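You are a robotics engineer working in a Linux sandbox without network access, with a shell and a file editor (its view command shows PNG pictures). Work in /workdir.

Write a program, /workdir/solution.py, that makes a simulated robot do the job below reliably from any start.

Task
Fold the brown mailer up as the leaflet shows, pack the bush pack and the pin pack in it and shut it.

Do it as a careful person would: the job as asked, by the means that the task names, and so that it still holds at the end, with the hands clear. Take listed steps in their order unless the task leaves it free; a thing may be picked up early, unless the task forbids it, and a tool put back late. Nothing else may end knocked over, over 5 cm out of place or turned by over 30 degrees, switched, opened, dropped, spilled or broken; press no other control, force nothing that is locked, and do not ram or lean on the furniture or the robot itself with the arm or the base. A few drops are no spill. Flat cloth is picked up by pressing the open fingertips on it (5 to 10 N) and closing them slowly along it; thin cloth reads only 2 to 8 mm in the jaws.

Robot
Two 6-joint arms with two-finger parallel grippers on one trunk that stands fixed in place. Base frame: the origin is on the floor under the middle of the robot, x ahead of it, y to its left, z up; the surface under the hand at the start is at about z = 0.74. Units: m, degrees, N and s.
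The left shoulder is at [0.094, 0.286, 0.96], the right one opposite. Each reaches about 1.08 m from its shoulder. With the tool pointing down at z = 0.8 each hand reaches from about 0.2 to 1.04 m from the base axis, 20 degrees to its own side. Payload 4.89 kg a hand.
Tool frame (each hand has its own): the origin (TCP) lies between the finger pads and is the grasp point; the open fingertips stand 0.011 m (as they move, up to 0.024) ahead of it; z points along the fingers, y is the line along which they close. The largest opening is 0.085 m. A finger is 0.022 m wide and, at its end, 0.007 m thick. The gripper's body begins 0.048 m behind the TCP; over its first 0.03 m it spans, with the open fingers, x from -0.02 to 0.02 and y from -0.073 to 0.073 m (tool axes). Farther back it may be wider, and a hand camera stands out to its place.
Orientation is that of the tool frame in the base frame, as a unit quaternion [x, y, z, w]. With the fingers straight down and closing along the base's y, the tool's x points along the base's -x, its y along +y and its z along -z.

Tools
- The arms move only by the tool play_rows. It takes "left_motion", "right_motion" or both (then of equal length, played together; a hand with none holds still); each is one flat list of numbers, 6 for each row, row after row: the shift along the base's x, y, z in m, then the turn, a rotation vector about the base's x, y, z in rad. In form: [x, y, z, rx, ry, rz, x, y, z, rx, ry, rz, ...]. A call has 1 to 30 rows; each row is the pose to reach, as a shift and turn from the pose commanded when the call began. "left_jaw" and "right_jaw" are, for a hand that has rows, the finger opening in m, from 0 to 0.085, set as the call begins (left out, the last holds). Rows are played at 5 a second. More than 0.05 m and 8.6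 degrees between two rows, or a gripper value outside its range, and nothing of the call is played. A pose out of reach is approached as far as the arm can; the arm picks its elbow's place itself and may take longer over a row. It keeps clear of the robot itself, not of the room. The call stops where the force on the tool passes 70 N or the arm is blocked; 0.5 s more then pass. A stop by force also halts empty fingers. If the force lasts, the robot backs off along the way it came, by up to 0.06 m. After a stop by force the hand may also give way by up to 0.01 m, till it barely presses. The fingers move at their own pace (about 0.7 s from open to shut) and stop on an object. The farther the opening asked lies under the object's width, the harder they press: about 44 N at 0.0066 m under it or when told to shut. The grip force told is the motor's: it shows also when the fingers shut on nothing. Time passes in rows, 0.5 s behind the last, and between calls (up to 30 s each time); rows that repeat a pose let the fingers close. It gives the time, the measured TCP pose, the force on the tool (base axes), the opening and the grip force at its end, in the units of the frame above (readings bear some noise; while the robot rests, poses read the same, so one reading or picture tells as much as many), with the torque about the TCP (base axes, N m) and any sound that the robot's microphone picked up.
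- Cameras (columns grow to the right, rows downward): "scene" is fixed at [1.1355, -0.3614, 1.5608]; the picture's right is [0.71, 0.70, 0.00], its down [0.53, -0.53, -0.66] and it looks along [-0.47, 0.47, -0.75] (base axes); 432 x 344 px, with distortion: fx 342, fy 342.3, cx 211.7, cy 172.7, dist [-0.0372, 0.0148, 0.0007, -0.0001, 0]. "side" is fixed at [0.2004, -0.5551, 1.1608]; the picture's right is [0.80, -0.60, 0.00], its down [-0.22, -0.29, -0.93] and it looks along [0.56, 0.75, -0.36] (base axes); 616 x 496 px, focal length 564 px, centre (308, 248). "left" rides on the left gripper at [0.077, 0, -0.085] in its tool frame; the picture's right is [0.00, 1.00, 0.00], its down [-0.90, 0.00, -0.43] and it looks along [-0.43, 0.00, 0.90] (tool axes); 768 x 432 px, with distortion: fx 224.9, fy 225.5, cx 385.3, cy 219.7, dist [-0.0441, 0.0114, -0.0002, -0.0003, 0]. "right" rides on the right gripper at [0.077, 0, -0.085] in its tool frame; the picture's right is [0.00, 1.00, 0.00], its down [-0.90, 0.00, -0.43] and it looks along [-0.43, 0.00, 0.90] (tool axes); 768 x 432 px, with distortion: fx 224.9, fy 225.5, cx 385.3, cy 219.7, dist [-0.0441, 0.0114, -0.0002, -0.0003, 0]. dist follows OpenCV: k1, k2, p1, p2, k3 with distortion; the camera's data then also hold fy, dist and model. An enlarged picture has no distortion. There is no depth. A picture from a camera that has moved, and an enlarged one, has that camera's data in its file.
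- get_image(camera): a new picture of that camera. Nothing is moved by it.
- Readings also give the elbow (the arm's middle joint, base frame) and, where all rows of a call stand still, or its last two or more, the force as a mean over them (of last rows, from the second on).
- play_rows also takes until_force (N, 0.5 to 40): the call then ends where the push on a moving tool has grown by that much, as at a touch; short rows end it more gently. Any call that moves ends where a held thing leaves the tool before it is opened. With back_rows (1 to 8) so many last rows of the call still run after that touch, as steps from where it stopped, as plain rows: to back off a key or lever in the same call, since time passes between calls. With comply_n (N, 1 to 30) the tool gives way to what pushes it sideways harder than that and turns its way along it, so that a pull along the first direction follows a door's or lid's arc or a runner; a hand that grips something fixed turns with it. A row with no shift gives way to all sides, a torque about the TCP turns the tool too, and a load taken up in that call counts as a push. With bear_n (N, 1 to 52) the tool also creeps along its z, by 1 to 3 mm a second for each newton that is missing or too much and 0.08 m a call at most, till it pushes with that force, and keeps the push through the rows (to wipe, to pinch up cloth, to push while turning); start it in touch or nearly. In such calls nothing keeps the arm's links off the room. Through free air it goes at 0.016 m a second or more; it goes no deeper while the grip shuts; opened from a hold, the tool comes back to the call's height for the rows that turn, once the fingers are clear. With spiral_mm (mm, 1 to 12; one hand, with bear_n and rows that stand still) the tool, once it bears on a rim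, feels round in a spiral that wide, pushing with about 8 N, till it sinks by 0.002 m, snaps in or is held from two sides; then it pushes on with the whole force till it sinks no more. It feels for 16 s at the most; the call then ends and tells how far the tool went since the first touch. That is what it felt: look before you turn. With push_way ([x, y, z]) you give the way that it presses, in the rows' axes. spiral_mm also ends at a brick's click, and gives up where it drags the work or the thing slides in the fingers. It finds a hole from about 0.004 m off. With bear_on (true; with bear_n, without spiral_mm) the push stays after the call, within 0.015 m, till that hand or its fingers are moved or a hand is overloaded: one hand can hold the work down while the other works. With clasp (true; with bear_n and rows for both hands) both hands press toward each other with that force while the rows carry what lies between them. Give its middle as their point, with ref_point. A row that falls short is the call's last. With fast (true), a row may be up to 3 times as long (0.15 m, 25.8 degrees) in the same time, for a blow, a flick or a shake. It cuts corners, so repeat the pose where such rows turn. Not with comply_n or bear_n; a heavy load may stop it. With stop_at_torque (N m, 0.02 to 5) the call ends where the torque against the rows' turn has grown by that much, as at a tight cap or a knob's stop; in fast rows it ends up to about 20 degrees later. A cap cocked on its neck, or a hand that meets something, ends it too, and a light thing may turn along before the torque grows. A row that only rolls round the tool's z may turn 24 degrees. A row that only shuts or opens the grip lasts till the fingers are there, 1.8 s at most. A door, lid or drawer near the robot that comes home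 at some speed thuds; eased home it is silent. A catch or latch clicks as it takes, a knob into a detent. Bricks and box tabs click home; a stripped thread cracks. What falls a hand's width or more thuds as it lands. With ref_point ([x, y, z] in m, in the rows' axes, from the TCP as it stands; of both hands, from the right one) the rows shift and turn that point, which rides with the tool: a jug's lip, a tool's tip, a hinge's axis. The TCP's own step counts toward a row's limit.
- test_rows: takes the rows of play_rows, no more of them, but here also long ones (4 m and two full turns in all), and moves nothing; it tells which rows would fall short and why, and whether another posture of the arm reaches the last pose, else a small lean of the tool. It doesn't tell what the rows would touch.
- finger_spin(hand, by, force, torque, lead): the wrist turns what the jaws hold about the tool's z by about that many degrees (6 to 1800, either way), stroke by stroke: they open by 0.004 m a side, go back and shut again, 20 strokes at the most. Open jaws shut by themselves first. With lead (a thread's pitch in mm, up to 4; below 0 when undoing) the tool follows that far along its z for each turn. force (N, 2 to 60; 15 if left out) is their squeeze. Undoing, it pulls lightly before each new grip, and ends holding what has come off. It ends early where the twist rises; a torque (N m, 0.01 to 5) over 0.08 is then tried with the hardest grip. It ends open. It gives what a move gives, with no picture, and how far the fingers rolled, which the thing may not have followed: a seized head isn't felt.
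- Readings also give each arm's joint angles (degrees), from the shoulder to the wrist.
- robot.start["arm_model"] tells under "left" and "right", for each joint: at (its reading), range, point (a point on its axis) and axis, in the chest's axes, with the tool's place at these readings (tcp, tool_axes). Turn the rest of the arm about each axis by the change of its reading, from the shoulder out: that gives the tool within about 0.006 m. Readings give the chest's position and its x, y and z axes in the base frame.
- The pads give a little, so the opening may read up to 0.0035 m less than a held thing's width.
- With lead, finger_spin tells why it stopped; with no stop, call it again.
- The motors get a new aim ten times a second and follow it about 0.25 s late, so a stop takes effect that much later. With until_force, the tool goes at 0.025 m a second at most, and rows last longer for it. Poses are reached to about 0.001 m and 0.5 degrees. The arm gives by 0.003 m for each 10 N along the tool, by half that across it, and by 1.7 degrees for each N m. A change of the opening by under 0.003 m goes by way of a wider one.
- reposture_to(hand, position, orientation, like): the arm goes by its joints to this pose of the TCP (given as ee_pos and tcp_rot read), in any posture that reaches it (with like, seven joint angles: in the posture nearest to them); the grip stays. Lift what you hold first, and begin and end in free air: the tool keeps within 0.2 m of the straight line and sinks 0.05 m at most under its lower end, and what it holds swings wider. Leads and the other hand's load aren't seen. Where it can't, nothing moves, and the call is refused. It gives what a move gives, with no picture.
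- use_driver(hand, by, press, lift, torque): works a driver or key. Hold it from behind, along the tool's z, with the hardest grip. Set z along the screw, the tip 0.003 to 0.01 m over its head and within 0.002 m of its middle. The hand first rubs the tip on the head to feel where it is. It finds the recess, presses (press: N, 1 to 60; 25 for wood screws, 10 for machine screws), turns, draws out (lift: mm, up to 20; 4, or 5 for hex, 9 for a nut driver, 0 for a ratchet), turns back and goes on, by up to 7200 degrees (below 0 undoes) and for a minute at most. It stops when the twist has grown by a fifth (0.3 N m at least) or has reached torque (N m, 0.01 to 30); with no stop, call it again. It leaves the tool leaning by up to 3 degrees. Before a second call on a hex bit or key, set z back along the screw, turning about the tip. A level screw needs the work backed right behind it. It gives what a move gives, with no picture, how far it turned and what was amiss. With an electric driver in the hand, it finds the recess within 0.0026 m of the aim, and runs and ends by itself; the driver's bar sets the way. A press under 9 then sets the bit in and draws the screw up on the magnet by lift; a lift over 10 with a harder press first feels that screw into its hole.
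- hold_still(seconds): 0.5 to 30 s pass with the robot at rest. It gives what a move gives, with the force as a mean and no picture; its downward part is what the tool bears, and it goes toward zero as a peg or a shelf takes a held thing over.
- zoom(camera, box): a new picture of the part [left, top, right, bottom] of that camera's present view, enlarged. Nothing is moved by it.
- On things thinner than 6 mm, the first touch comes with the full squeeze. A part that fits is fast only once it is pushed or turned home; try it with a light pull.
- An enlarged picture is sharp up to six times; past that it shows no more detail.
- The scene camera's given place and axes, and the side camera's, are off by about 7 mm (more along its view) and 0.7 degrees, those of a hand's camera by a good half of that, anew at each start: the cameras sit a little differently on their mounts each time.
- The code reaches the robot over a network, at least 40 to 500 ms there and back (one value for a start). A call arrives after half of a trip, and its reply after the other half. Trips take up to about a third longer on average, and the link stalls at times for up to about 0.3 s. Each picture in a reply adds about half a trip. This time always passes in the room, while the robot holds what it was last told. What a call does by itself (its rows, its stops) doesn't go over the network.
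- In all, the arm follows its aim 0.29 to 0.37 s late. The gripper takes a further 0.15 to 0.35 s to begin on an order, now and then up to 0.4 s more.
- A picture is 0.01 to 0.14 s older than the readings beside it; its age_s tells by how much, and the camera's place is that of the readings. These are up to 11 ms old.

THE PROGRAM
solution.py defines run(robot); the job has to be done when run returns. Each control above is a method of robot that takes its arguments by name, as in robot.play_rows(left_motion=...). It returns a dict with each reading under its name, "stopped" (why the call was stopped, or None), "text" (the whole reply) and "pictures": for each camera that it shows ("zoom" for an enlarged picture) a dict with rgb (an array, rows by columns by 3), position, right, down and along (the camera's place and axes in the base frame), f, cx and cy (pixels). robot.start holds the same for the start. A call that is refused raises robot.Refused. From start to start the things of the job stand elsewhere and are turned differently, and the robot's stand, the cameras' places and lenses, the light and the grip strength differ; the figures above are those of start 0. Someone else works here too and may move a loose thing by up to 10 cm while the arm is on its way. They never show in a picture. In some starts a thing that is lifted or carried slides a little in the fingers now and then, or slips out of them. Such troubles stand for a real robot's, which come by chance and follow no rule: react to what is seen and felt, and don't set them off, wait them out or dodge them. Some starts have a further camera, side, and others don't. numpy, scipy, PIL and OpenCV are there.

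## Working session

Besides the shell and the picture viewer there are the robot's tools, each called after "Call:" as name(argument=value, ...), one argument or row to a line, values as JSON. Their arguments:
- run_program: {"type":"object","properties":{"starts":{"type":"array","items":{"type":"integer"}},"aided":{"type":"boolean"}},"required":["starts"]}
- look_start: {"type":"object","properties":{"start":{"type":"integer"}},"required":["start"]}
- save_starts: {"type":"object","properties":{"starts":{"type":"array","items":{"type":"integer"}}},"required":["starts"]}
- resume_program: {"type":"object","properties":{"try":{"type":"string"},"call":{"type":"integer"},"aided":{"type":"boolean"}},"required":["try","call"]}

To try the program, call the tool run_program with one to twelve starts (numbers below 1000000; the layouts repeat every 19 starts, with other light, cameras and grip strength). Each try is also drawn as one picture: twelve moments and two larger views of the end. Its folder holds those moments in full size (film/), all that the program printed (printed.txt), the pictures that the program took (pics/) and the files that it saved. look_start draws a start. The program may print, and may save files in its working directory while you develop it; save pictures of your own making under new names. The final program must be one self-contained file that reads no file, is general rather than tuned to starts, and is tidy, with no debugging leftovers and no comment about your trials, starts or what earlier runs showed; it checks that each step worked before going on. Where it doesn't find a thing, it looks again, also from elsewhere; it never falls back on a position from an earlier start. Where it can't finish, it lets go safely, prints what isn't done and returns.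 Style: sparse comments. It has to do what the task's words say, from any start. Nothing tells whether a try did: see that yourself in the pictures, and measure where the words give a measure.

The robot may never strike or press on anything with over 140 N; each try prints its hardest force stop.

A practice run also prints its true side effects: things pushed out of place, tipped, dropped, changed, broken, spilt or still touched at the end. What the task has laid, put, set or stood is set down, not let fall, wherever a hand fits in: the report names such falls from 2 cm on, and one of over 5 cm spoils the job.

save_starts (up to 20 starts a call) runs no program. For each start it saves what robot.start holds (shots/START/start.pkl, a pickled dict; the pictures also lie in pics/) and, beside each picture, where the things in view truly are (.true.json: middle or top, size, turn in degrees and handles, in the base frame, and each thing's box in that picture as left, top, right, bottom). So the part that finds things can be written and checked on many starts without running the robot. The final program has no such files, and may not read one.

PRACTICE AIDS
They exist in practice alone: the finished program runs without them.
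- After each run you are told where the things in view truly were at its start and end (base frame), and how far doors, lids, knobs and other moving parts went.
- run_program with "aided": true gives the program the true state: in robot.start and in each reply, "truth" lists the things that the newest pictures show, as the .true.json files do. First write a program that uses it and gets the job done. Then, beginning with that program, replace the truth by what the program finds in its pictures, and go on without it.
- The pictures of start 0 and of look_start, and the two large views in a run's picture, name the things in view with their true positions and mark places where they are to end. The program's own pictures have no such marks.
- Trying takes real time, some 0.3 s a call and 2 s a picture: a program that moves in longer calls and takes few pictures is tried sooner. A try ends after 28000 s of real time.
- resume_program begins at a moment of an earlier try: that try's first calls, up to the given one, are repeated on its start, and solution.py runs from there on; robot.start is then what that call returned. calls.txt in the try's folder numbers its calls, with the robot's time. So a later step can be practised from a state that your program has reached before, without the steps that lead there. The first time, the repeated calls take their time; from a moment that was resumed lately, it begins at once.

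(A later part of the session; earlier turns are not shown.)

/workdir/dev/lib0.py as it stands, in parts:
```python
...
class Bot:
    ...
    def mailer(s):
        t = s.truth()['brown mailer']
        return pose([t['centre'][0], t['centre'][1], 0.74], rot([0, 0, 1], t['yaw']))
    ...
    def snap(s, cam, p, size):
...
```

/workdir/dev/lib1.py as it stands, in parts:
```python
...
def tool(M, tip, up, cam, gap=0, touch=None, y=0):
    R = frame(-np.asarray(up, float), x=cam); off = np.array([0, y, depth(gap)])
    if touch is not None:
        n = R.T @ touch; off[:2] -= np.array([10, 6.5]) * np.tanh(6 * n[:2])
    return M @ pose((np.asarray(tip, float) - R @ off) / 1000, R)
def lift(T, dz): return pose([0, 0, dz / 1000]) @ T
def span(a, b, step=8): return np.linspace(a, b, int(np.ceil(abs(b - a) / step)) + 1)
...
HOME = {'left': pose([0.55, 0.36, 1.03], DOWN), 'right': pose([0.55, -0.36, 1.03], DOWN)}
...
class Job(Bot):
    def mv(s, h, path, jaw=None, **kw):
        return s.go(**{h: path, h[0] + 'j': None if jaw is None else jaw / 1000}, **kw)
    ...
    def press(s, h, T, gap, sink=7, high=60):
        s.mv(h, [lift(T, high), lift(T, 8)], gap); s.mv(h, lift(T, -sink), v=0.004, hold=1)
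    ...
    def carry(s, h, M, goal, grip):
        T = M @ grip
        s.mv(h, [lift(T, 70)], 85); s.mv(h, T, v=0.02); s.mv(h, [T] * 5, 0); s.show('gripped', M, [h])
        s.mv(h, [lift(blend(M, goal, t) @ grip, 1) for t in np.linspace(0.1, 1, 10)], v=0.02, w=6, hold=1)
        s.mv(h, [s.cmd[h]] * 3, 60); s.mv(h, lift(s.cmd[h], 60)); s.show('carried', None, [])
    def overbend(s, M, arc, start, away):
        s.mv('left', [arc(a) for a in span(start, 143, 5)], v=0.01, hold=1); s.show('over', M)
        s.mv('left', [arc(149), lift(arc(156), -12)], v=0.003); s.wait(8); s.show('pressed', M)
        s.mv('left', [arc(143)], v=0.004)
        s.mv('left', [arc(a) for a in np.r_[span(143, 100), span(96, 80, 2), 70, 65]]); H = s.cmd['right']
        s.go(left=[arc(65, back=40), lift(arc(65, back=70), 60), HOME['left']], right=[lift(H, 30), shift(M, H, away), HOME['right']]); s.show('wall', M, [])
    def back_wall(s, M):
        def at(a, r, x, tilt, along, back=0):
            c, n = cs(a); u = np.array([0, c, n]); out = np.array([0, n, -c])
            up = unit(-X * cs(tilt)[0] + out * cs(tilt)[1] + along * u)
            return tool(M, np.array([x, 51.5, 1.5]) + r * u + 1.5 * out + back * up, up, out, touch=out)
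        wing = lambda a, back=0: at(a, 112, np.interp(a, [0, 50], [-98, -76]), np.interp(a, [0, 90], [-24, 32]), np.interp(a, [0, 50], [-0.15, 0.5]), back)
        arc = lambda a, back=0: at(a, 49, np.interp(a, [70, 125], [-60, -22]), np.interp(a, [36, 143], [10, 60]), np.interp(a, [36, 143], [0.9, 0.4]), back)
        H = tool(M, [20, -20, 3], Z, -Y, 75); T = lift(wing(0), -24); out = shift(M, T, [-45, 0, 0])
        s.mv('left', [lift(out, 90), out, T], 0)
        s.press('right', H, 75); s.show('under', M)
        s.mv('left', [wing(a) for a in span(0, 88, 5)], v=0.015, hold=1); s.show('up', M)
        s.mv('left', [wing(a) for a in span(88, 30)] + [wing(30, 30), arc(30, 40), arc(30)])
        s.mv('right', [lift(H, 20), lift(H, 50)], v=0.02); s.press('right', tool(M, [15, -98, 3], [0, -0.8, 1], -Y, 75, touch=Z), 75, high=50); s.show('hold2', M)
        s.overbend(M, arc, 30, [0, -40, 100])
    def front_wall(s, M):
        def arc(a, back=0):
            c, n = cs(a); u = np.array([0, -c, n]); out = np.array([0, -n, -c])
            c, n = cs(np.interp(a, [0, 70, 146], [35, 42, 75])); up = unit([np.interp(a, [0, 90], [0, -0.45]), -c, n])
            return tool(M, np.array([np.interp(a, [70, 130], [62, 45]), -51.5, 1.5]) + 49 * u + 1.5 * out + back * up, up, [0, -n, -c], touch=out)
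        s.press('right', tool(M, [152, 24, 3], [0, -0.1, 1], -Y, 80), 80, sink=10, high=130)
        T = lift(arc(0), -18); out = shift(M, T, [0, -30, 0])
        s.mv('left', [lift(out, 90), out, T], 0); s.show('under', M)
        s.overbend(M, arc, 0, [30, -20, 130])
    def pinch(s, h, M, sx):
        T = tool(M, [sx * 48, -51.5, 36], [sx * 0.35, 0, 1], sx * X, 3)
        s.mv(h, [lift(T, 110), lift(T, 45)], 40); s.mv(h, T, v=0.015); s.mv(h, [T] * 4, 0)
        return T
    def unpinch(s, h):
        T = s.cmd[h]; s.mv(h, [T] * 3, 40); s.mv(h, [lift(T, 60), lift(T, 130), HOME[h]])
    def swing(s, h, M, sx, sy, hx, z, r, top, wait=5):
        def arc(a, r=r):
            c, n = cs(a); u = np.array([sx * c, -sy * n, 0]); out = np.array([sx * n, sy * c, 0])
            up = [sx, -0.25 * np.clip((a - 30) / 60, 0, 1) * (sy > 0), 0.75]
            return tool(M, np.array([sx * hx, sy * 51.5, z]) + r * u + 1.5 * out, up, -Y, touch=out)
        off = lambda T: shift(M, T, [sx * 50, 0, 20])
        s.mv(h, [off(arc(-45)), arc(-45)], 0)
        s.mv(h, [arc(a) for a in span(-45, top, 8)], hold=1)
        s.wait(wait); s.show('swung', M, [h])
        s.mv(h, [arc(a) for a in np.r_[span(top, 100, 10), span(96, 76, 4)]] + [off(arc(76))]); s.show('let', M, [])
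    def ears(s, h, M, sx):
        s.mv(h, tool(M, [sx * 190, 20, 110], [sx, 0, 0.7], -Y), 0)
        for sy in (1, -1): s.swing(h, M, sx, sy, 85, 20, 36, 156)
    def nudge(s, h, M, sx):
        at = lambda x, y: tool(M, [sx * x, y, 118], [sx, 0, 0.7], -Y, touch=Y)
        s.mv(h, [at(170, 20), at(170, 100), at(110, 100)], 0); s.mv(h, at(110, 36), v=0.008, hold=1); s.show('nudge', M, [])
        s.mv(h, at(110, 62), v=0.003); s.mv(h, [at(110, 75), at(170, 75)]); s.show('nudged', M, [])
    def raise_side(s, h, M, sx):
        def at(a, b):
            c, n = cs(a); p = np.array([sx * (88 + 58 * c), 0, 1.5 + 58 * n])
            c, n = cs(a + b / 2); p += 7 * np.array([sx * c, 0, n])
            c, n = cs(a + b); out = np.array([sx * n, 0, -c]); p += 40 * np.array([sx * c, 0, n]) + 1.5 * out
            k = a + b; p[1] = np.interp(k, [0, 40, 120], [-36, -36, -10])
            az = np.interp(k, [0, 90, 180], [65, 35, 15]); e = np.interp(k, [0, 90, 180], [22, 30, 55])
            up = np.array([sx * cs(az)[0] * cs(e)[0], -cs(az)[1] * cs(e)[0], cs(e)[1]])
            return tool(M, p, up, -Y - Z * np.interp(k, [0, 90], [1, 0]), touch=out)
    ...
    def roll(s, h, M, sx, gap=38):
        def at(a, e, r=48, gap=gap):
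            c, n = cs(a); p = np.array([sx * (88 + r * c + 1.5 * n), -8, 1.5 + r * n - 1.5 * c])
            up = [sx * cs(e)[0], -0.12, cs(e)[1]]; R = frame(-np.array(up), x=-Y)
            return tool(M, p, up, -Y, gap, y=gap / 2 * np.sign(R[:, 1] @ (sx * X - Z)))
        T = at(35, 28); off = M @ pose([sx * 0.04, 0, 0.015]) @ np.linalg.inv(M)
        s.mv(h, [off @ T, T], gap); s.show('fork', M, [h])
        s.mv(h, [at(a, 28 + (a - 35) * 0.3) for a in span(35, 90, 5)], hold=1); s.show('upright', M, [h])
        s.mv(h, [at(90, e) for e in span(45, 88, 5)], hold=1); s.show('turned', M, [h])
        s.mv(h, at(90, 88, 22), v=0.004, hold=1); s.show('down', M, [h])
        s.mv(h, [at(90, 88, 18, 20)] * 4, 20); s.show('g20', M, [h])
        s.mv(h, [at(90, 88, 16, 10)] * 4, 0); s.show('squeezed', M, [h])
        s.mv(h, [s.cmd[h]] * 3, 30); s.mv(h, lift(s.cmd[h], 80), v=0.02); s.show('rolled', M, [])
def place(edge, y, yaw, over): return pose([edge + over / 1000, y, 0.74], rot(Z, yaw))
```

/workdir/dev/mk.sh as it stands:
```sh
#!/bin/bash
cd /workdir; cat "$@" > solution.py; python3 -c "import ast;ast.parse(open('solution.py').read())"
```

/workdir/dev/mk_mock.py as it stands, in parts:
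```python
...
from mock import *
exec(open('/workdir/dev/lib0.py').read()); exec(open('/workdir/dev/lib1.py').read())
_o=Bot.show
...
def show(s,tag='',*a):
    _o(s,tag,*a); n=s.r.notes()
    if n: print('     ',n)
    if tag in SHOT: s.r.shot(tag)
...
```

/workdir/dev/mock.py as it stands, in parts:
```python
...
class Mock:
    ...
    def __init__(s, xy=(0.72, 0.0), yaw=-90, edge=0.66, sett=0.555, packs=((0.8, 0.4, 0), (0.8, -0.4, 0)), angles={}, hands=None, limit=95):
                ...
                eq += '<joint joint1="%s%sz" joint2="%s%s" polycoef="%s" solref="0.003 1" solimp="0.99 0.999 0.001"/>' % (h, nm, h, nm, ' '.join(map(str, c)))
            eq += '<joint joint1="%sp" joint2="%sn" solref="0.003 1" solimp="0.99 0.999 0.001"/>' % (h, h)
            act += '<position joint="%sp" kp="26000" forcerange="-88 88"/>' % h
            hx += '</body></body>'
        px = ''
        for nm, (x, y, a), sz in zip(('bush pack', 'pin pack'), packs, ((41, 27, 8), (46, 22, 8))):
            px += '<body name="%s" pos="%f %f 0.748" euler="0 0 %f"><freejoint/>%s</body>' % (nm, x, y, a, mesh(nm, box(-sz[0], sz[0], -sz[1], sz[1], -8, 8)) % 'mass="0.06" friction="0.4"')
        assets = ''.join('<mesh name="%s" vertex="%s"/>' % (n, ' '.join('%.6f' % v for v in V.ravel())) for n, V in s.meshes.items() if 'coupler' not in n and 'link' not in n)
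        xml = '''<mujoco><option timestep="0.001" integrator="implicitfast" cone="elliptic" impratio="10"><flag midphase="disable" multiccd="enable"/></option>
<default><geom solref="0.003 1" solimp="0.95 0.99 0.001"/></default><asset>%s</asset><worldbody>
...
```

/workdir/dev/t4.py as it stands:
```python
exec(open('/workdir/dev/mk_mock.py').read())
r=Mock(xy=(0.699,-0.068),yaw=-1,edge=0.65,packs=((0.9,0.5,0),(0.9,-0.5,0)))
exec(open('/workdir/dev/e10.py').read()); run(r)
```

```bash
cd /workdir; python3 - <<'EOF'
s=open('dev/lib1.py').read()
s=s.replace("s.press('right', tool(M, [152, 24, 3], [0, -0.1, 1], -Y, 80), 80, sink=10, high=130)","s.press('right', tool(M, [146, 12, 3], [0, -0.27, 1], -Y, 85, touch=Z), 85, sink=10, high=130)")
s=s.replace("def overbend(s, M, arc, start, away):","def overbend(s, M, arc, start, away, top):")
s=s.replace("[arc(149), lift(arc(156), -12)]","[arc((143 + top) / 2), lift(arc(top), -12)]")
s=s.replace("s.overbend(M, arc, 30, [0, -40, 100])","s.overbend(M, arc, 30, [0, -40, 100], 156)").replace("s.overbend(M, arc, 0, [30, -20, 130])","s.overbend(M, arc, 0, [30, -20, 130], 150)")
a=s.index("        s.mv(h, [at(90, 88, 18, 20)]"); b=s.index("def place(")
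s=s[:a]+'''        grip = lambda x, z, g: tool(M, [sx * x, -8, z], [0, -0.12, 1], -Y, g)
        s.mv(h, [grip(80, 24, 22)] * 3, 22); s.show('g22', M, [h])
        s.mv(h, [grip(85, 24, 10)] * 3, 8); s.show('g8', M, [h])
        s.mv(h, [s.cmd[h]] * 3, 24); s.mv(h, grip(85, 80, 24), v=0.02); s.show('rolled', M, [])
        s.mv(h, [grip(84, 80, 0)] * 3, 0); s.mv(h, grip(84, 66, 0)); s.mv(h, grip(84, 51, 0), v=0.003, hold=2); s.show('ridge', M, [h])
        s.mv(h, grip(84, 110, 0)); s.show('side', M, [])
'''+s[b:]
open('dev/lib1.py','w').write(s)
EOF
cat > dev/e10.py <<'EOF'
def run(robot):
    b = Job(robot); b.edge = edge = 0.65
    b.back_wall(b.mailer())
    b.carry('right', b.mailer(), place(edge, 0, -90, 75), tool(np.eye(4), [0, 55, 185], Z, -X, 3))
    b.mv('right', HOME['right']); b.front_wall(b.mailer())
    M = b.mailer(); G = np.linalg.inv(M) @ b.pinch('left', M, -1); b.show('pinched', M, [])
    M = place(edge, 0, -90, 19); b.mv('left', M @ G, v=0.015, hold=1); b.show('moved', M, [])
    b.ears('right', M, 1); b.mv('right', lift(b.cmd['right'], 100)); b.pinch('right', M, 1); b.unpinch('left'); b.show('swap', M, [])
    b.ears('left', M, -1); b.nudge('left', M, -1)
    b.raise_side('left', M, -1)
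    b.roll('left', M, -1)
    b.pinch('left', M, -1); b.unpinch('right'); b.show('swap', M, [])
    b.raise_side('right', M, 1)
    b.roll('right', M, 1)
    if hasattr(robot, 'get_image'): b.snap('scene', M[:3,3]+[0,0,0.05], 0.25)
EOF
time python3 dev/t4.py 2>&1 | cut -c1-200
```

```text
[under] 9s  box[0.699, -0.068, 0.742] -1.0 t0 |l p-123.7,159.3,-23.5 F0.0,0.0,0.0 |r p20.0,-20.0,17.5 F-0.1,-0.1,20.4 g75.5
      R.pad>b:3
[up] 14s bw=89 llw=8 l=5 box[0.704, -0.065, 0.742] -6.0 t0 |l p-90.6,77.6,121.3 F-0.3,1.7,0.6 |r p21.2,-19.8,17.3 F3.7,0.5,20.0 g76.0
      R.pad>b:5 L.pad>llw:9 L.heel>llw:14 L.link>llw:11
[hold2] 23s bw=42 llw=4 rfe=1 box[0.703, -0.065, 0.742] -6.0 t0 |l p-76.6,114.4,21.0 F0.0,0.0,-0.0 |r p15.0,-99.3,19.7 F0.1,0.2,16.9 g75.6
      R.pad>b:3 L.pad>llw:2 L.link>llw:0 R.pad>fw:6
[over] 29s bw=143 lbe=-5 llw=4 low=-1 rbe=-5 rfe=1 box[0.704, -0.067, 0.742] -5.0 t0 |l p-27.2,27.1,55.7 F-1.1,5.0,3.3 |r p15.4,-100.2,19.6 F1.1,-2.4,17.7 g75.8
      R.pad>fw:6 L.pad>bw:8 R.sidebox>tf:0
[pressed] 40s bw=161 lbe=-19 llw=4 low=-3 l=-22 rbe=-20 rfe=1 tf=-8 box[0.704, -0.068, 0.741] -5.0 t0 |l p-26.8,16.1,42.4 F0.2,6.0,20.9 |r p15.0,-100.6,19.7 F0.0,-3.7,18.0 g75.7
      R.pad>fw:7 L.pad>bw:22 R.sidebox>tf:3
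[wall] 50s bw=95 llw=4 box[0.703, -0.068, 0.742] -4.0 t0
      R.pad>fw:7 L.pad>bw:22 R.sidebox>tf:3
[gripped] 56s bw=91 llw=4 tf=-1 box[0.707, -0.063, 0.743] -4.0 t1 |r p-0.0,55.0,209.0 F-0.0,0.9,-0.4 g2.5
      R.pad>tf:8
[carried] 63s bw=95 llw=4 box[0.734, -0.008, 0.742] -90.0 t0
      R.pad>tf:13
[under] 76s bw=95 llw=4 box[0.734, -0.007, 0.742] -90.0 t0 |l p62.0,-125.9,-12.4 F-0.0,0.0,0.0 |r p146.1,18.1,15.2 F0.2,0.3,27.0 g86.1
      R.pad>row:14 R.pad>riw:7
[over] 84s bw=95 fw=139 lfe=-2 llw=4 rfe=-2 box[0.737, -0.007, 0.742] -91.0 t0 |l p41.1,-30.2,54.5 F0.4,-2.2,4.3 |r p146.0,18.1,15.2 F-0.0,0.4,27.3 g86.1
      R.pad>row:15 R.pad>riw:9 L.pad>fw:5
[pressed] 94s bw=95 fw=158 lfe=-17 llw=4 rfe=-17 box[0.738, -0.007, 0.742] -91.0 t0 |l p41.0,-26.1,39.5 F-0.0,-3.5,8.5 |r p146.1,18.0,15.2 F0.7,0.2,30.7 g86.1
      L.pad>fw:10 R.pad>row:14 R.pad>riw:7 R.link>rfe:5
[wall] 104s bw=95 fw=93 llw=4 box[0.751, -0.006, 0.741] -86.0 t0
      L.pad>fw:9 R.pad>row:13 R.pad>riw:7 R.link>rfe:5
[pinched] 110s bw=95 fw=90 llw=4 box[0.751, -0.005, 0.742] -86.0 t0
      L.pad>fw:9
[moved] 112s bw=95 fw=89 llw=4 box[0.669, 0.001, 0.742] -90.0 t1
      L.pad>fw:9
[swung] 127s bw=84 fw=84 llw=4 rbe=149 box[0.67, -0.0, 0.747] -90.0 t6 |r p73.7,20.5,28.4 F0.3,-0.8,0.1
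      L.pad>fw:19 R.pad>rbe:6
[let] 131s bw=93 fw=83 llw=4 rbe=85 box[0.669, -0.001, 0.748] -90.0 t7
      L.pad>fw:12 R.pad>rbe:2 R.pad>b:8
[swung] 144s bw=93 fw=88 llw=4 rbe=85 rfe=150 riw=1 row=2 rwt=1 box[0.668, 0.005, 0.753] -90.0 t5 |r p75.9,-25.1,29.7 F0.7,0.8,-0.1
      L.pad>fw:41 R.pad>rfe:4 R.pad>row:10 L.link>fw:40 R.pad>b:5
[let] 147s bw=93 fw=88 llw=4 rbe=85 rfe=86 riw=1 row=2 rwt=1 box[0.669, 0.005, 0.753] -90.0 t5
      L.pad>fw:15 R.pad>rfe:3 R.pad>b:3
[swap] 160s bw=93 fw=83 llw=4 rbe=85 rfe=86 box[0.669, 0.003, 0.75] -90.0 t7
      L.pad>fw:13 R.pad>fw:16
[swung] 175s bw=86 fw=82 lbe=150 llw=4 low=1 rbe=85 rfe=84 box[0.669, 0.0, 0.75] -90.0 t8 |l p-73.7,20.7,28.9 F0.7,-2.9,4.8
      R.pad>fw:18 R.link>rfe:8 L.pad>lbe:3 L.pad>b:8 L.back>low:5
[let] 179s bw=93 fw=82 lbe=86 llw=4 rbe=85 rfe=85 box[0.668, 0.001, 0.751] -90.0 t8
      L.pad>b:7 R.pad>fw:13 R.link>rfe:5 L.pad>lbe:2 L.pad>low:4
[swung] 192s bw=93 fw=88 lbe=85 lfe=151 liw=1 llw=4 low=2 lwt=1 rbe=85 rfe=86 box[0.668, -0.004, 0.753] -90.0 t5 |l p-75.8,-25.0,29.9 F-1.0,1.9,1.6
      R.pad>fw:39 R.link>rfe:8 L.pad>lfe:4 L.pad>low:11 R.link>fw:39 L.pad>b:4
[let] 196s bw=93 fw=86 lbe=85 lfe=87 liw=1 llw=4 low=2 lwt=1 rbe=85 rfe=86 box[0.669, -0.003, 0.753] -90.0 t5
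      R.pad>fw:11 L.pad>lfe:3 L.pad>b:2 R.link>rfe:5
[nudge] 200s bw=93 fw=93 lbe=85 lfe=87 llw=8 l=2 rbe=85 rfe=83 box[0.668, -0.002, 0.759] -90.0 t4
      R.pad>fw:12 R.link>rfe:6 L.pad>llw:1
[nudged] 204s bw=93 fw=85 lbe=85 lfe=87 liw=1 llw=4 low=1 lwt=1 rbe=85 rfe=86 box[0.669, -0.002, 0.753] -90.0 t6
      R.pad>fw:12 R.link>rfe:5 L.pad>llw:1
[under] 207s bw=93 fw=84 lbe=85 lfe=87 llw=4 low=1 rbe=85 rfe=85 box[0.669, -0.002, 0.753] -90.0 t7 |l p-206.6,-59.0,-23.6 F0.0,0.0,-0.0
      R.pad>fw:11 R.link>rfe:6
[upright] 213s bw=92 fw=83 lbe=89 lfe=87 liw=-9 llw=6 low=76 lwt=-7 rbe=85 rfe=86 row=6 rwt=1 box[0.671, -0.002, 0.762] -92.0 t11 |l p-120.2,-24.4,116.6 F-7.2,-1.2,1.4
      R.pad>fw:18 R.link>rfe:1 L.pad>liw:4 L.back>liw:9 R.link>fw:10
[over] 217s bw=49 fw=73 lbe=143 lfe=178 llw=8 low=117 lwt=30 l=-1 rbe=85 rfe=86 row=1 box[0.667, -0.017, 0.752] -89.0 t12 |l p-55.9,-6.5,91.2 F-13.6,4.5,25.9
      R.pad>fw:30 L.pad>liw:6 L.back>liw:11 R.link>fw:6 L.pad>lwt:26 L.pad>low:7
[rest] 220s bw=92 fw=79 lbe=89 lfe=99 llw=8 low=61 lwt=16 rbe=85 rfe=86 row=1 box[0.668, -0.014, 0.753] -90.0 t11
      R.link>fw:2 R.pad>fw:30 L.pad>low:3 L.pad>lwt:11 L.pad>liw:7
[fork] 222s bw=93 fw=80 lbe=89 lfe=99 llw=8 low=61 lwt=16 rbe=85 rfe=86 row=1 box[0.668, -0.015, 0.754] -90.0 t11 |l p-139.2,-10.7,55.2 F-0.0,0.0,-0.0 g38.0
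      R.pad>fw:11
[upright] 225s bw=72 fw=79 lbe=110 lfe=129 liw=-7 llw=82 low=96 lwt=-4 rbe=85 rfe=86 row=4 box[0.668, -0.018, 0.758] -91.0 t12 |l p-95.9,-10.5,79.7 F-10.6,-0.5,2.7 g37.7
      R.pad>fw:17 L.pad>lwt:3 L.back>liw:5 L.pad>low:13 L.coupler>liw:3
[turned] 228s bw=56 fw=75 lbe=137 lfe=178 llw=56 low=110 lwt=16 rbe=85 rfe=86 row=1 box[0.669, -0.026, 0.752] -90.0 t12 |l p-76.8,-9.8,79.4 F-16.4,2.7,19.9 g37.2
      R.pad>fw:27 L.pad>low:19 L.back>lwt:31 L.coupler>liw:1 L.back>low:24
[down] 230s bw=59 fw=77 lbe=132 lfe=177 liw=2 llw=56 low=107 lwt=31 rbe=85 rfe=86 row=1 box[0.67, -0.032, 0.752] -89.0 t8 |l p-79.9,-10.8,55.8 F-25.8,-0.1,27.1 g36.7
      R.pad>fw:31 L.back>low:35 R.link>fw:6 L.coupler>liw:7
[g22] 232s bw=68 fw=81 lbe=117 lfe=154 llw=56 low=98 lwt=66 rbe=85 rfe=86 row=1 box[0.67, -0.032, 0.751] -90.0 t8 |l p-84.3,-11.0,53.7 F-13.0,-0.4,17.4 g22.0
      R.link>fw:1 R.pad>fw:28 L.back>low:21 L.coupler>liw:16 L.coupler>lwt:23
[g8] 233s bw=78 fw=85 lbe=103 lfe=129 llw=56 low=93 lwt=37 rbe=85 rfe=86 row=1 box[0.67, -0.035, 0.753] -91.0 t7 |l p-87.7,-11.2,49.9 F-8.0,-0.6,5.2 g8.0
      R.pad>fw:18 L.coupler>lwt:22 L.coupler>liw:1
[rolled] 236s bw=78 fw=86 lbe=88 lfe=104 liw=1 llw=50 low=81 lwt=39 l=-1 rbe=85 rfe=86 row=1 box[0.669, -0.033, 0.754] -90.0 t7
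      R.pad>fw:14 L.coupler>lwt:13 L.heel>lwt:6 L.coupler>liw:12 L.back>low:2
[ridge] 240s bw=79 fw=85 lbe=88 lfe=104 liw=2 llw=53 low=83 lwt=43 l=-1 rbe=85 rfe=86 row=1 |l p-84.1,-10.9,74.9 F-0.2,-0.1,0.2
      R.pad>fw:9 L.coupler>liw:1
[side] 241s bw=78 fw=85 lbe=88 lfe=104 llw=49 low=79 lwt=38 l=-1 rbe=85 rfe=86 row=1
      R.pad>fw:9 L.coupler>liw:0
[swap] 252s bw=76 fw=93 lbe=88 lfe=107 liw=18 llw=49 low=38 lwt=72 l=-1 rbe=85 rfe=86 row=1 box[0.674, -0.037, 0.769] -90.0 t22
      R.pad>fw:29 L.back>liw:0 L.pad>liw:4 L.link>liw:5 L.pad>lfe:63 L.heel>liw:3 R.link>fw:8 L.pad>fw:46 L.coupler>liw:3
[under] 256s bw=76 fw=93 lbe=88 lfe=108 liw=19 llw=52 low=37 lwt=72 l=-1 rbe=85 rfe=86 row=1 box[0.676, -0.039, 0.771] -90.0 t24 |r p206.6,-59.0,-23.6 F0.0,-0.0,0.0
      L.pad>fw:26 L.pad>lfe:31 L.coupler>liw:3 L.heel>liw:1 L.pad>liw:1 L.coupler>llw:0
[upright] 261s bw=77 fw=93 lbe=88 lfe=109 liw=23 llw=50 low=37 lwt=72 l=-1 rbe=85 rfe=107 row=1 box[0.678, -0.038, 0.786] -90.0 t34 |r p118.4,-24.0,116.3 F1.8,0.0,0.8
      L.pad>fw:26 L.pad>lfe:29 L.coupler>llw:1 L.coupler>liw:4 L.pad>liw:3 R.pad>row:3 R.pad>rfe:5
[over] 266s bw=78 fw=93 lbe=88 lfe=106 liw=24 llw=42 low=35 lwt=71 l=-1 rbe=107 rfe=149 row=1 box[0.679, -0.041, 0.787] -89.0 t34 |r p51.6,-8.0,83.0 F0.8,-0.2,1.5
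      R.pad>rfe:2 L.pad>lfe:27 L.coupler>llw:1 L.coupler>liw:4 L.pad>liw:3 R.link>rbe:1 R.coupler>rfe:2
[rest] 268s bw=76 fw=93 lbe=88 lfe=101 liw=24 llw=31 low=29 lwt=71 l=-1 rbe=85 rfe=108 row=-3 box[0.671, -0.051, 0.779] -95.0 t32
      R.coupler>rfe:2 L.pad>lfe:23 L.coupler>llw:2 R.link>rbe:1 L.coupler>liw:3 L.pad>liw:1 R.back>rfe:3 R.pad>rfe:4 R.coupler>riw:1 R.back>row:2 R.pad>row:3
[fork] 270s bw=76 fw=92 lbe=88 lfe=104 liw=25 llw=45 low=14 lwt=71 l=-1 rbe=85 rfe=130 box[0.678, -0.054, 0.755] -83.0 t15 |r p139.8,-10.7,55.4 F1.8,0.1,0.7 g38.1
      L.pad>lfe:19 L.coupler>liw:4 R.pad>row:4 L.coupler>llw:1 L.link>liw:4 L.heel>liw:1 R.coupler>riw:1 L.pad>liw:2 R.pad>rfe:2 R.coupler>rwt:1 R.coupler>row:2
[upright] 274s bw=74 fw=91 lbe=88 lfe=110 liw=25 llw=56 low=25 lwt=71 l=-1 rbe=106 rfe=127 row=1 box[0.665, -0.054, 0.77] -91.0 t22 |r p92.5,-10.6,79.0 F0.8,0.2,0.3 g38.0
      R.pad>rfe:2 L.coupler>llw:1 R.coupler>row:1 L.link>liw:4 L.pad>liw:1 R.pad>rbe:1 L.heel>liw:0 L.pad>lfe:1 R.link>rbe:1 R.back>b:0
[turned] 277s bw=75 fw=85 lbe=88 lfe=104 liw=25 llw=56 low=27 lwt=70 l=-1 rbe=116 rfe=133 row=1 box[0.667, -0.053, 0.773] -90.0 t23 |r p71.5,-10.7,72.9 F0.6,-0.0,0.6 g38.0
      R.back>b:0 R.pad>rfe:1 L.pad>lfe:1 L.coupler>llw:1 R.link>rbe:1 R.pad>rbe:1 L.link>liw:3 L.heel>liw:1 R.pad>b:1 R.link>rfe:1
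[down] 279s bw=78 fw=90 lbe=88 lfe=104 liw=25 llw=44 low=17 lwt=70 l=-1 rbe=86 rfe=118 row=1 box[0.666, -0.058, 0.757] -91.0 t16 |r p71.5,-10.7,47.0 F0.5,-0.1,0.8 g38.0
      R.link>rfe:1 L.coupler>llw:1 R.link>rbe:1 L.link>liw:3 L.heel>liw:1 L.pad>lfe:0 R.pad>b:2 R.coupler>rbe:1 R.heel>rfe:2 R.coupler>rfe:1
[g22] 280s bw=77 fw=93 lbe=88 lfe=104 liw=25 llw=50 low=17 lwt=70 l=-1 rbe=86 rfe=89 row=1 box[0.668, -0.057, 0.758] -89.0 t15 |r p80.0,-10.9,48.0 F-0.0,-0.0,0.4 g22.0
      R.coupler>rfe:1 L.coupler>llw:1 L.link>liw:3 L.heel>liw:1 R.pad>b:3
[g8] 281s bw=77 fw=93 lbe=88 lfe=104 liw=25 llw=52 low=17 lwt=70 l=-1 rbe=86 rfe=89 row=1 box[0.669, -0.057, 0.758] -88.0 t15 |r p85.0,-10.9,48.2 F0.0,-0.0,0.4 g8.0
      R.pad>b:1 L.coupler>llw:0 L.link>liw:3 L.heel>liw:1
[rolled] 284s bw=81 fw=93 lbe=88 lfe=104 liw=14 llw=54 low=41 lwt=45 l=-1 rbe=85 rfe=89 row=1 box[0.665, -0.081, 0.789] -90.0 t32
      R.pad>b:1 L.coupler>llw:1 L.link>liw:3 L.heel>liw:3 R.coupler>rfe:1 R.coupler>rbe:0 L.pad>liw:1
[ridge] 288s bw=86 fw=93 lbe=88 lfe=104 liw=11 llw=44 low=41 lwt=41 rbe=86 rfe=94 row=1 box[0.662, -0.085, 0.785] -92.0 t30 |r p84.0,-10.8,75.0 F-0.1,0.1,0.5
      R.coupler>rfe:1 L.coupler>llw:1 L.heel>liw:1 L.pad>liw:1 L.link>liw:1 R.coupler>rbe:0 R.sidebox>l:0
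[side] 289s bw=93 fw=93 lbe=89 lfe=103 liw=10 llw=56 low=50 lwt=37 rbe=86 rfe=88 row=1 box[0.669, -0.076, 0.796] -86.0 t39
      R.coupler>rfe:0 L.coupler>llw:1 L.link>liw:1 L.pad>liw:1 R.coupler>rbe:0
real	1m5.961s
user	1m5.692s
sys	0m0.296s
```

```bash
cd /workdir; sed -i 's/cone="elliptic" impratio="10"/cone="elliptic" impratio="10" noslip_iterations="4"/' dev/mock.py; dev/mk.sh dev/lib0.py dev/lib1.py dev/e10.py
```

```text
(no output)
```

Call:
resume_program(
  try="015_start8",
  call=18,
  aided=true,
)

```text
start 8: the program ran to its end; ended at 356 s after 105 calls; force stops 0; side effects: spares box front is still touched; picture: runs/021_start8/film.png
truly, at the start (base frame, m): brown mailer middle [0.758, 0.027, 0.741], turned -96.0 degrees; bush pack middle [0.817, 0.412, 0.748], turned -3.0 degrees; brown mailer inside top [0.762, 0.026, 0.743], turned -96.0 degrees; pin pack middle [0.767, -0.313, 0.748], turned -168.0 degrees; brown mailer left inner wall middle [0.776, 0.207, 0.741], turned to -0.0 degrees (shut 90.0, open 0.0); brown mailer left wall top middle [0.773, 0.176, 0.741], turned to -0.0 degrees (shut 90.0, open 0.0); brown mailer left front ear middle [0.69, 0.142, 0.741], turned to -0.0 degrees (shut 90.0, open 0.0); brown mailer right inner wall middle [0.739, -0.154, 0.741], turned to -0.0 degrees (shut 90.0, open 0.0); brown mailer left outer wall middle [0.77, 0.143, 0.741], turned to -0.0 degrees (shut 90.0, open 0.0); brown mailer right front ear middle [0.668, -0.072, 0.741], turned to -0.0 degrees (shut 90.0, open 0.0); brown mailer right wall top middle [0.743, -0.122, 0.741], turned to -0.0 degrees (shut 90.0, open 0.0); brown mailer right outer wall middle [0.746, -0.09, 0.741], turned to -0.0 degrees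 (shut 90.0, open 0.0); brown mailer left back ear middle [0.848, 0.125, 0.741], turned to 0.0 degrees (shut 90.0, open 0.0); brown mailer front wall middle [0.678, 0.035, 0.741], turned to 0.0 degrees (shut 90.0, open 0.0); brown mailer right back ear middle [0.826, -0.088, 0.741], turned to 0.0 degrees (shut 90.0, open 0.0); brown mailer left lid wing middle [0.927, 0.108, 0.741], turned to 0.0 degrees (shut 90.0, open 0.0)
truly, at the end (base frame, m): brown mailer middle [0.668, 0.001, 0.743], turned -90.0 degrees; bush pack middle [0.817, 0.412, 0.748], turned -3.0 degrees; brown mailer inside top [0.672, 0.001, 0.744], turned -90.0 degrees; pin pack middle [0.767, -0.313, 0.748], turned -168.0 degrees; brown mailer left front ear middle [0.639, 0.087, 0.771], turned to 88.5 degrees (shut 90.0, open 0.0); brown mailer front wall middle [0.617, 0.001, 0.772], turned to 89.1 degrees (shut 90.0, open 0.0); brown mailer right inner wall middle [0.669, -0.098, 0.81], turned to 39.4 degrees (shut 90.0, open 0.0); brown mailer left inner wall middle [0.669, 0.11, 0.805], turned to 44.4 degrees (shut 90.0, open 0.0); brown mailer left outer wall middle [0.669, 0.111, 0.761], turned to 41.3 degrees (shut 90.0, open 0.0); brown mailer right lid wing middle [0.745, -0.097, 0.848], turned to 0.1 degrees (shut 90.0, open 0.0); brown mailer right wall top middle [0.669, -0.123, 0.792], turned to 56.4 degrees (shut 90.0, open 0.0); brown mailer left wall top middle [0.669, 0.133, 0.784], turned to 56.3 degrees (shut 90.0, open 0.0); brown mailer left back ear middle [0.703, 0.087, 0.773], turned to 87.2 degrees (shut 90.0, open 0.0); brown mailer right front ear middle [0.639, -0.083, 0.772], turned to 90.4 degrees (shut 90.0, open 0.0); brown mailer right outer wall middle [0.668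, -0.106, 0.766], turned to 50.4 degrees (shut 90.0, open 0.0); brown mailer lid middle [0.745, 0.001, 0.847], turned to -4.0 degrees (shut 90.0, open 0.0)
truly, parts that move: brown mailer left inner wall turns from 90 (shut) to 0 (open) degrees: -0 at the start, -0 to 87.3 on the way, 44.4 at the end; brown mailer left wall top turns from 90 (shut) to 0 (open) degrees: -0 at the start, -0 to 99.4 on the way, 56.3 at the end; brown mailer left front ear turns from 90 (shut) to 0 (open) degrees: -0 at the start, -38.1 to 156 on the way, 88.5 at the end; brown mailer right inner wall turns from 90 (shut) to 0 (open) degrees: -0 at the start, -0 to 73.4 on the way, 39.4 at the end; brown mailer left outer wall turns from 90 (shut) to 0 (open) degrees: -0 at the start, -1.4 to 90.4 on the way, 41.3 at the end; brown mailer right front ear turns from 90 (shut) to 0 (open) degrees: -0 at the start, -38.1 to 157.5 on the way, 90.4 at the end; brown mailer right wall top turns from 90 (shut) to 0 (open) degrees: -0 at the start, -0.2 to 99.8 on the way, 56.4 at the end; brown mailer right outer wall turns from 90 (shut) to 0 (open) degrees: -0 at the start, -0 to 90.5 on the way, 50.4 at the end
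0.002, 0.742] -90.0 t0 |l p-84.0,-10.7,48.9 F1.2,-0.7,0.1 g17.1
[rolled] 298s bw=89 fw=90 lbe=89 lfe=89 liw=46 llw=2 low=53 lwt=58 l=-4 rfe=92 row=1 box[0.668, 0.002, 0.742] -90.0 t1
[ridge] 302s bw=89 fw=90 lbe=89 lfe=89 liw=57 llw=2 low=32 lwt=69 l=-4 rfe=92 row=1 box[0.668, 0.001, 0.742] -90.0 t0 |l p-83.3,-11.0,84.9 F0.3,-5.4,19.4
[side] 304s bw=89 fw=90 lbe=87 lfe=88 liw=45 llw=2 low=41 lwt=56 l=-4 rfe=92 row=1 box[0.668, 0.002, 0.742] -90.0 t1
[swap] 316s bw=89 fw=90 lbe=87 lfe=88 liw=45 llw=2 low=41 lwt=56 l=-4 rfe=92 row=1 tf=1
[under] 320s bw=89 fw=90 lbe=87 lfe=88 liw=45 llw=2 low=41 lwt=56 l=-4 row=1 box[0.668, 0.002, 0.742] -90.0 t0 |r p202.1,-62.0,-22.0 F0.2,0.5,-0.6
[upright] 325s bw=85 fw=89 lbe=87 lfe=88 liw=44 low=41 lwt=56 rfe=92 riw=8 row=82 rwt=9 box[0.668, 0.002, 0.742] -90.0 t1 |r p113.6,-25.8,115.6 F1.8,-0.0,1.0
[over] 330s bw=80 fw=90 lbe=87 lfe=88 liw=44 low=41 lwt=56 l=-4 rfe=92 riw=12 row=90 rwt=83 box[0.668, 0.002, 0.743] -90.0 t0 |r p47.6,-8.5,82.5 F0.1,0.2,1.0
[rest] 332s bw=80 fw=89 lbe=87 lfe=88 liw=44 llw=2 low=41 lwt=56 rfe=92 riw=2 row=48 rwt=41 box[0.668, 0.001, 0.742] -90.0 t1
[fork] 335s fw=90 lbe=87 lfe=88 liw=44 low=41 lwt=56 rbe=-34 rfe=92 riw=2 row=68 rwt=44 box[0.668, 0.002, 0.742] -90.0 t1 |r p137.0,-11.1,59.6 F1.1,-1.3,1.0 g37.8
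[upright] 338s fw=91 lbe=87 lfe=88 liw=44 low=41 lwt=56 rbe=-42 rfe=92 riw=4 row=90 rwt=59 box[0.668, 0.002, 0.743] -90.0 t1 |r p89.3,-12.4,78.7 F2.0,-0.3,0.5 g38.3
[turned] 341s fw=90 lbe=87 lfe=88 liw=44 low=41 lwt=56 rbe=-42 rfe=92 riw=11 row=90 rwt=99 box[0.668, 0.002, 0.744] -90.0 t0 |r p68.3,-11.9,72.6 F4.0,1.6,-0.9 g38.3
[down] 343s bw=76 fw=91 lbe=87 lfe=88 liw=44 low=41 lwt=56 rbe=-40 rfe=92 riw=37 row=90 rwt=100 box[0.669, 0.003, 0.743] -90.0 t2 |r p68.1,-12.1,48.7 F3.3,0.6,4.8 g39.1
[g22] 345s bw=75 fw=91 lbe=87 lfe=88 liw=44 low=41 lwt=56 rbe=-40 rfe=92 riw=59 row=90 rwt=99 box[0.668, 0.002, 0.744] -90.0 t1 |r p75.8,-12.1,48.7 F2.5,-0.2,0.2 g23.4
[g8] 346s bw=76 fw=91 lbe=87 lfe=88 liw=44 low=41 lwt=56 rbe=-41 rfe=89 riw=73 row=89 rwt=90 box[0.668, 0.001, 0.743] -90.0 t1 |r p79.3,-12.2,48.7 F-0.5,-0.3,4.0 g20.0
[rolled] 350s fw=90 lbe=87 lfe=88 liw=44 low=41 lwt=56 rbe=-34 rfe=89 riw=41 row=61 rwt=60
[ridge] 354s fw=90 lbe=87 lfe=88 liw=44 low=41 lwt=56 rbe=-34 rfe=90 riw=55 row=50 rwt=65 box[0.668, 0.001, 0.742] -90.0 t0 |r p80.5,-12.1,85.3 F-0.0,-3.7,23.3
[side] 356s fw=89 lbe=87 lfe=88 liw=44 low=41 lwt=56 l=-4 rfe=90 riw=39 row=50 rwt=56 box[0.668, 0.001, 0.743] -90.0 t1
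```

```bash
cd /workdir; cut -c1-190 runs/021_start8/printed.txt | head -44
```

```text
[under] 52s  box[0.699, -0.067, 0.741] -1.0 t0 |l p-121.4,157.1,-24.8 F0.0,-0.4,0.1 |r p22.0,-22.5,16.8 F-1.5,-0.2,10.7 g76.8
[up] 57s bw=88 fw=1 llw=4 l=6 box[0.703, -0.067, 0.741] -3.0 t0 |l p-88.4,75.5,123.0 F0.2,1.3,-0.6 |r p23.5,-22.6,16.8 F0.3,0.2,11.1 g76.2
left the tool
[hold2] 68s bw=39 llw=2 l=1 box[0.702, -0.067, 0.741] -3.0 t0 |l p-76.5,112.0,24.3 F-0.4,0.6,0.1 |r p16.1,-98.2,20.4 F-1.1,4.1,18.1 g77.1
[over] 74s bw=139 fw=1 lbe=-5 llw=2 low=-1 l=1 box[0.702, -0.07, 0.743] -3.0 t1 |l p-26.6,25.3,59.3 F0.2,6.5,2.2 |r p16.3,-99.9,20.2 F-1.5,-0.7,18.2 g77.1
[pressed] 86s bw=157 lbe=-60 llw=2 low=-1 l=-18 rbe=-60 tf=-5 box[0.702, -0.071, 0.741] -3.0 t0 |l p-26.4,10.7,46.8 F-1.5,3.1,13.6 |r p16.4,-100.5,20.3 F-0.5,-2.1,17.0 g77.1
left the tool
[wall] 98s lbe=-31 llw=2 low=-1 l=-5 tf=-1 box[0.702, -0.07, 0.741] -3.0 t0
[gripped] 106s bw=92 lbe=-31 llw=2 low=-1 l=-4 rbe=-31 tf=2 box[0.703, -0.069, 0.742] -3.0 t0 |r p-2.8,55.8,209.1 F0.2,-0.7,-0.9 g2.7
[carried] 114s bw=92 lbe=-31 llw=2 l=-4 rbe=-31 tf=1 box[0.729, -0.003, 0.742] -90.0 t0
[under] 126s bw=92 l=-4 rbe=-31 tf=1 |l p64.2,-128.2,-12.0 F0.5,-0.3,0.0 |r p143.8,18.3,15.5 F0.8,-0.7,19.9 g85.5
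[over] 134s bw=92 fw=138 lfe=-3 l=-4 rbe=-31 rfe=-4 tf=1 box[0.731, -0.003, 0.741] -90.0 t0 |l p41.5,-31.0,54.4 F2.0,-4.8,4.6 |r p143.8,18.8,15.5 F-0.2,0.3,18.5 g85.5
[pressed] 145s bw=92 fw=151 lfe=-38 l=-4 rbe=-31 rfe=-38 tf=1 |l p41.7,-24.4,44.6 F-1.2,0.1,12.8 |r p143.8,18.8,15.5 F0.1,0.8,19.7 g85.5
[wall] 155s lbe=-31 lfe=-18 llw=2 rbe=-31 rfe=-18 box[0.73, -0.003, 0.742] -90.0 t0
[pinched] 162s bw=92 fw=90 lbe=-31 lfe=-18 llw=2 l=-4 rfe=-18 tf=1
[moved] 164s bw=90 fw=89 lbe=-31 lfe=-18 llw=2 l=-4 rfe=-18 tf=1 box[0.67, 0.001, 0.742] -90.0 t0
[swung] 180s bw=91 fw=90 lfe=-18 l=-4 rbe=-34 rfe=-18 |r p73.4,21.1,29.3 F-0.1,0.4,0.1
[let] 184s bw=91 fw=90 lfe=-18 llw=2 rbe=-34 rfe=-18
[swung] 198s bw=90 fw=90 lfe=-18 llw=2 rbe=-34 rfe=157 box[0.67, 0.0, 0.742] -90.0 t0 |r p75.4,-25.6,31.3 F0.5,0.9,-0.4
[let] 201s bw=90 fw=90 lfe=-18 llw=2 rbe=-34 rfe=92
[swap] 216s bw=89 fw=90 lfe=-18 l=-4 rbe=-34 rfe=92 tf=1 box[0.668, 0.001, 0.742] -90.0 t0
[swung] 232s bw=85 fw=90 lbe=152 lfe=-18 llw=2 l=-4 rfe=92 box[0.669, 0.0, 0.742] -90.0 t0 |l p-72.9,19.7,28.5 F-0.9,-1.6,0.6
[let] 235s bw=85 fw=90 lbe=89 lfe=-18 llw=2 rbe=-34 rfe=92 box[0.669, 0.001, 0.742] -90.0 t0
[swung] 250s bw=85 fw=90 lbe=89 lfe=156 llw=2 rbe=-34 rfe=92 box[0.668, 0.001, 0.742] -90.0 t0 |l p-75.0,-25.7,30.4 F-0.5,1.5,-0.6
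[let] 254s bw=85 fw=90 lbe=89 lfe=92 llw=2 rbe=-34 rfe=92
[nudge] 258s bw=93 fw=93 lbe=89 lfe=92 llw=8 l=1 rbe=-34 rfe=92 box[0.668, 0.001, 0.744] -90.0 t3
[nudged] 262s bw=92 fw=90 lfe=92 llw=2 l=-3 rbe=-34 rfe=92 box[0.668, 0.001, 0.742] -90.0 t0
[under] 266s bw=92 fw=90 lfe=92 l=-3 rbe=-34 rfe=92 |l p-208.9,-60.9,-25.5 F-0.6,-0.5,-0.1
[upright] 271s bw=90 fw=89 lbe=89 lfe=92 liw=5 llw=2 low=84 lwt=6 rfe=92 row=1 box[0.669, 0.001, 0.742] -90.0 t0 |l p-117.4,-25.3,116.7 F-0.8,0.6,-0.3
[over] 276s bw=90 fw=90 lbe=90 lfe=92 liw=12 llw=2 low=90 lwt=81 l=-4 rfe=92 row=1 box[0.668, 0.001, 0.742] -90.0 t0 |l p-51.9,-9.4,82.7 F0.0,1.6,0.7
[rest] 278s bw=90 fw=89 lfe=92 liw=2 low=49 lwt=40 l=-4 rbe=-34 rfe=92 row=1
[fork] 281s bw=90 fw=90 lbe=89 lfe=92 liw=2 llw=2 low=69 lwt=43 rfe=92 row=1 box[0.668, 0.0, 0.742] -90.0 t0 |l p-138.6,-11.6,57.7 F-1.2,-1.0,1.6 g38.2
[upright] 284s bw=90 fw=89 lbe=90 lfe=92 liw=3 llw=2 low=90 lwt=56 l=-4 rfe=92 row=1 |l p-93.3,-10.8,79.3 F0.1,-0.8,0.3 g38.2
[turned] 287s bw=90 fw=90 lbe=90 lfe=92 liw=8 llw=2 low=90 lwt=98 l=-4 rfe=92 row=1 |l p-71.2,-12.4,73.9 F-0.1,-0.6,1.6 g38.2
[down] 289s bw=90 fw=90 lbe=90 lfe=91 liw=39 llw=2 low=90 lwt=99 l=-4 rfe=92 row=1 |l p-71.2,-11.8,47.5 F-1.9,0.9,4.5 g38.7
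left the tool
[g22] 294s bw=90 fw=90 lbe=89 lfe=89 liw=74 llw=2 low=90 lwt=90 l=-4 rfe=92 row=1 |l p-80.2,-10.9,48.2 F-3.7,0.4,0.6 g20.3
[g8] 295s bw=90 fw=90 lbe=89 lfe=89 liw=87 llw=2 low=89 lwt=81 l=-4 rfe=92 row=1 box[0.668, 0.002, 0.742] -90.0 t0 |l p-84.0,-10.7,48.9 F1.2,-0.7,0.1 g17.1
[rolled] 298s bw=89 fw=90 lbe=89 lfe=89 liw=46 llw=2 low=53 lwt=58 l=-4 rfe=92 row=1 box[0.668, 0.002, 0.742] -90.0 t1
[ridge] 302s bw=89 fw=90 lbe=89 lfe=89 liw=57 llw=2 low=32 lwt=69 l=-4 rfe=92 row=1 box[0.668, 0.001, 0.742] -90.0 t0 |l p-83.3,-11.0,84.9 F0.3,-5.4,19.4
[side] 304s bw=89 fw=90 lbe=87 lfe=88 liw=45 llw=2 low=41 lwt=56 l=-4 rfe=92 row=1 box[0.668, 0.002, 0.742] -90.0 t1
[swap] 316s bw=89 fw=90 lbe=87 lfe=88 liw=45 llw=2 low=41 lwt=56 l=-4 rfe=92 row=1 tf=1
[under] 320s bw=89 fw=90 lbe=87 lfe=88 liw=45 llw=2 low=41 lwt=56 l=-4 row=1 box[0.668, 0.002, 0.742] -90.0 t0 |r p202.1,-62.0,-22.0 F0.2,0.5,-0.6
[upright] 325s bw=85 fw=89 lbe=87 lfe=88 liw=44 low=41 lwt=56 rfe=92 riw=8 row=82 rwt=9 box[0.668, 0.002, 0.742] -90.0 t1 |r p113.6,-25.8,115.6 F1.8,-0.0,1.0
```

```bash
cd /workdir; grep -n -E " 2(8[0-9]|9[0-9])\.[0-9] s" runs/021_start8/calls.txt; python3 - <<'EOF'
s=open('dev/lib1.py').read()
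s=s.replace("[0, -40, 100], 156)","[0, -40, 100], 153)")
s=s.replace("s.mv(h, [off(arc(-45)), arc(-45)], 0)","s.mv(h, [off(arc(-60)), arc(-60)], 0)").replace("span(-45, top, 8)","span(-60, top, 8)")
a=s.index("        s.mv(h, at(90, 88, 22)"); b=s.index("def place(")
s=s[:a]+'''        s.tuck_side(h, M, sx)
    def tuck_side(s, h, M, sx):
        grip = lambda x, z, g: tool(M, [sx * x, -8, z], [0, -0.12, 1], -Y, g)
        s.mv(h, grip(71, 11, 38), v=0.005, hold=1); s.show('down', M, [h])
        s.mv(h, [grip(79, 11, 24)] * 3, 24); s.show('g24', M, [h])
        s.mv(h, [grip(85, z, 10) for z in (11, 12, 13, 14, 15, 15)], 7); s.show('g8', M, [h]); print(s.last[h + '_gripper_force'])
        s.mv(h, [s.cmd[h]] * 3, 24); s.mv(h, grip(85, 80, 24), v=0.02); s.show('rolled', M, [])
        s.mv(h, [grip(84, 80, 0)] * 3, 0); s.mv(h, grip(84, 66, 0)); s.mv(h, grip(84, 51, 0), v=0.003, hold=2); s.show('ridge', M, [h])
        s.mv(h, grip(84, 110, 0)); s.show('side', M, [])
'''+s[b:]
open('dev/lib1.py','w').write(s)
EOF
cat > dev/e12.py <<'EOF'
def run(robot):
    b = Job(robot); M = place(0.65, 0, -90, 19)
    b.tuck_side('left', M, -1)
    b.pinch('left', M, -1); b.unpinch('right'); b.show('swap', M, [])
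    b.mv('right', tool(M, [190, 20, 110], [1, 0, 0.7], -Y), 0); b.swing('right', M, 1, 1, 85, 20, 36, 156)
    b.raise_side('right', M, 1)
    b.roll('right', M, 1)
    if hasattr(robot, 'get_image'): b.snap('scene', M[:3,3]+[0,0,0.05], 0.25)
EOF
dev/mk.sh dev/lib0.py dev/lib1.py dev/e12.py
```

```text
88:88 280.7 s play_rows
89:89 284.0 s play_rows
90:90 287.0 s play_rows
91:91 289.3 s play_rows
92:92 291.9 s play_rows
93:93 293.5 s play_rows
94:94 294.8 s play_rows
95:95 296.6 s play_rows
96:96 297.9 s play_rows
97:97 299.3 s play_rows
```

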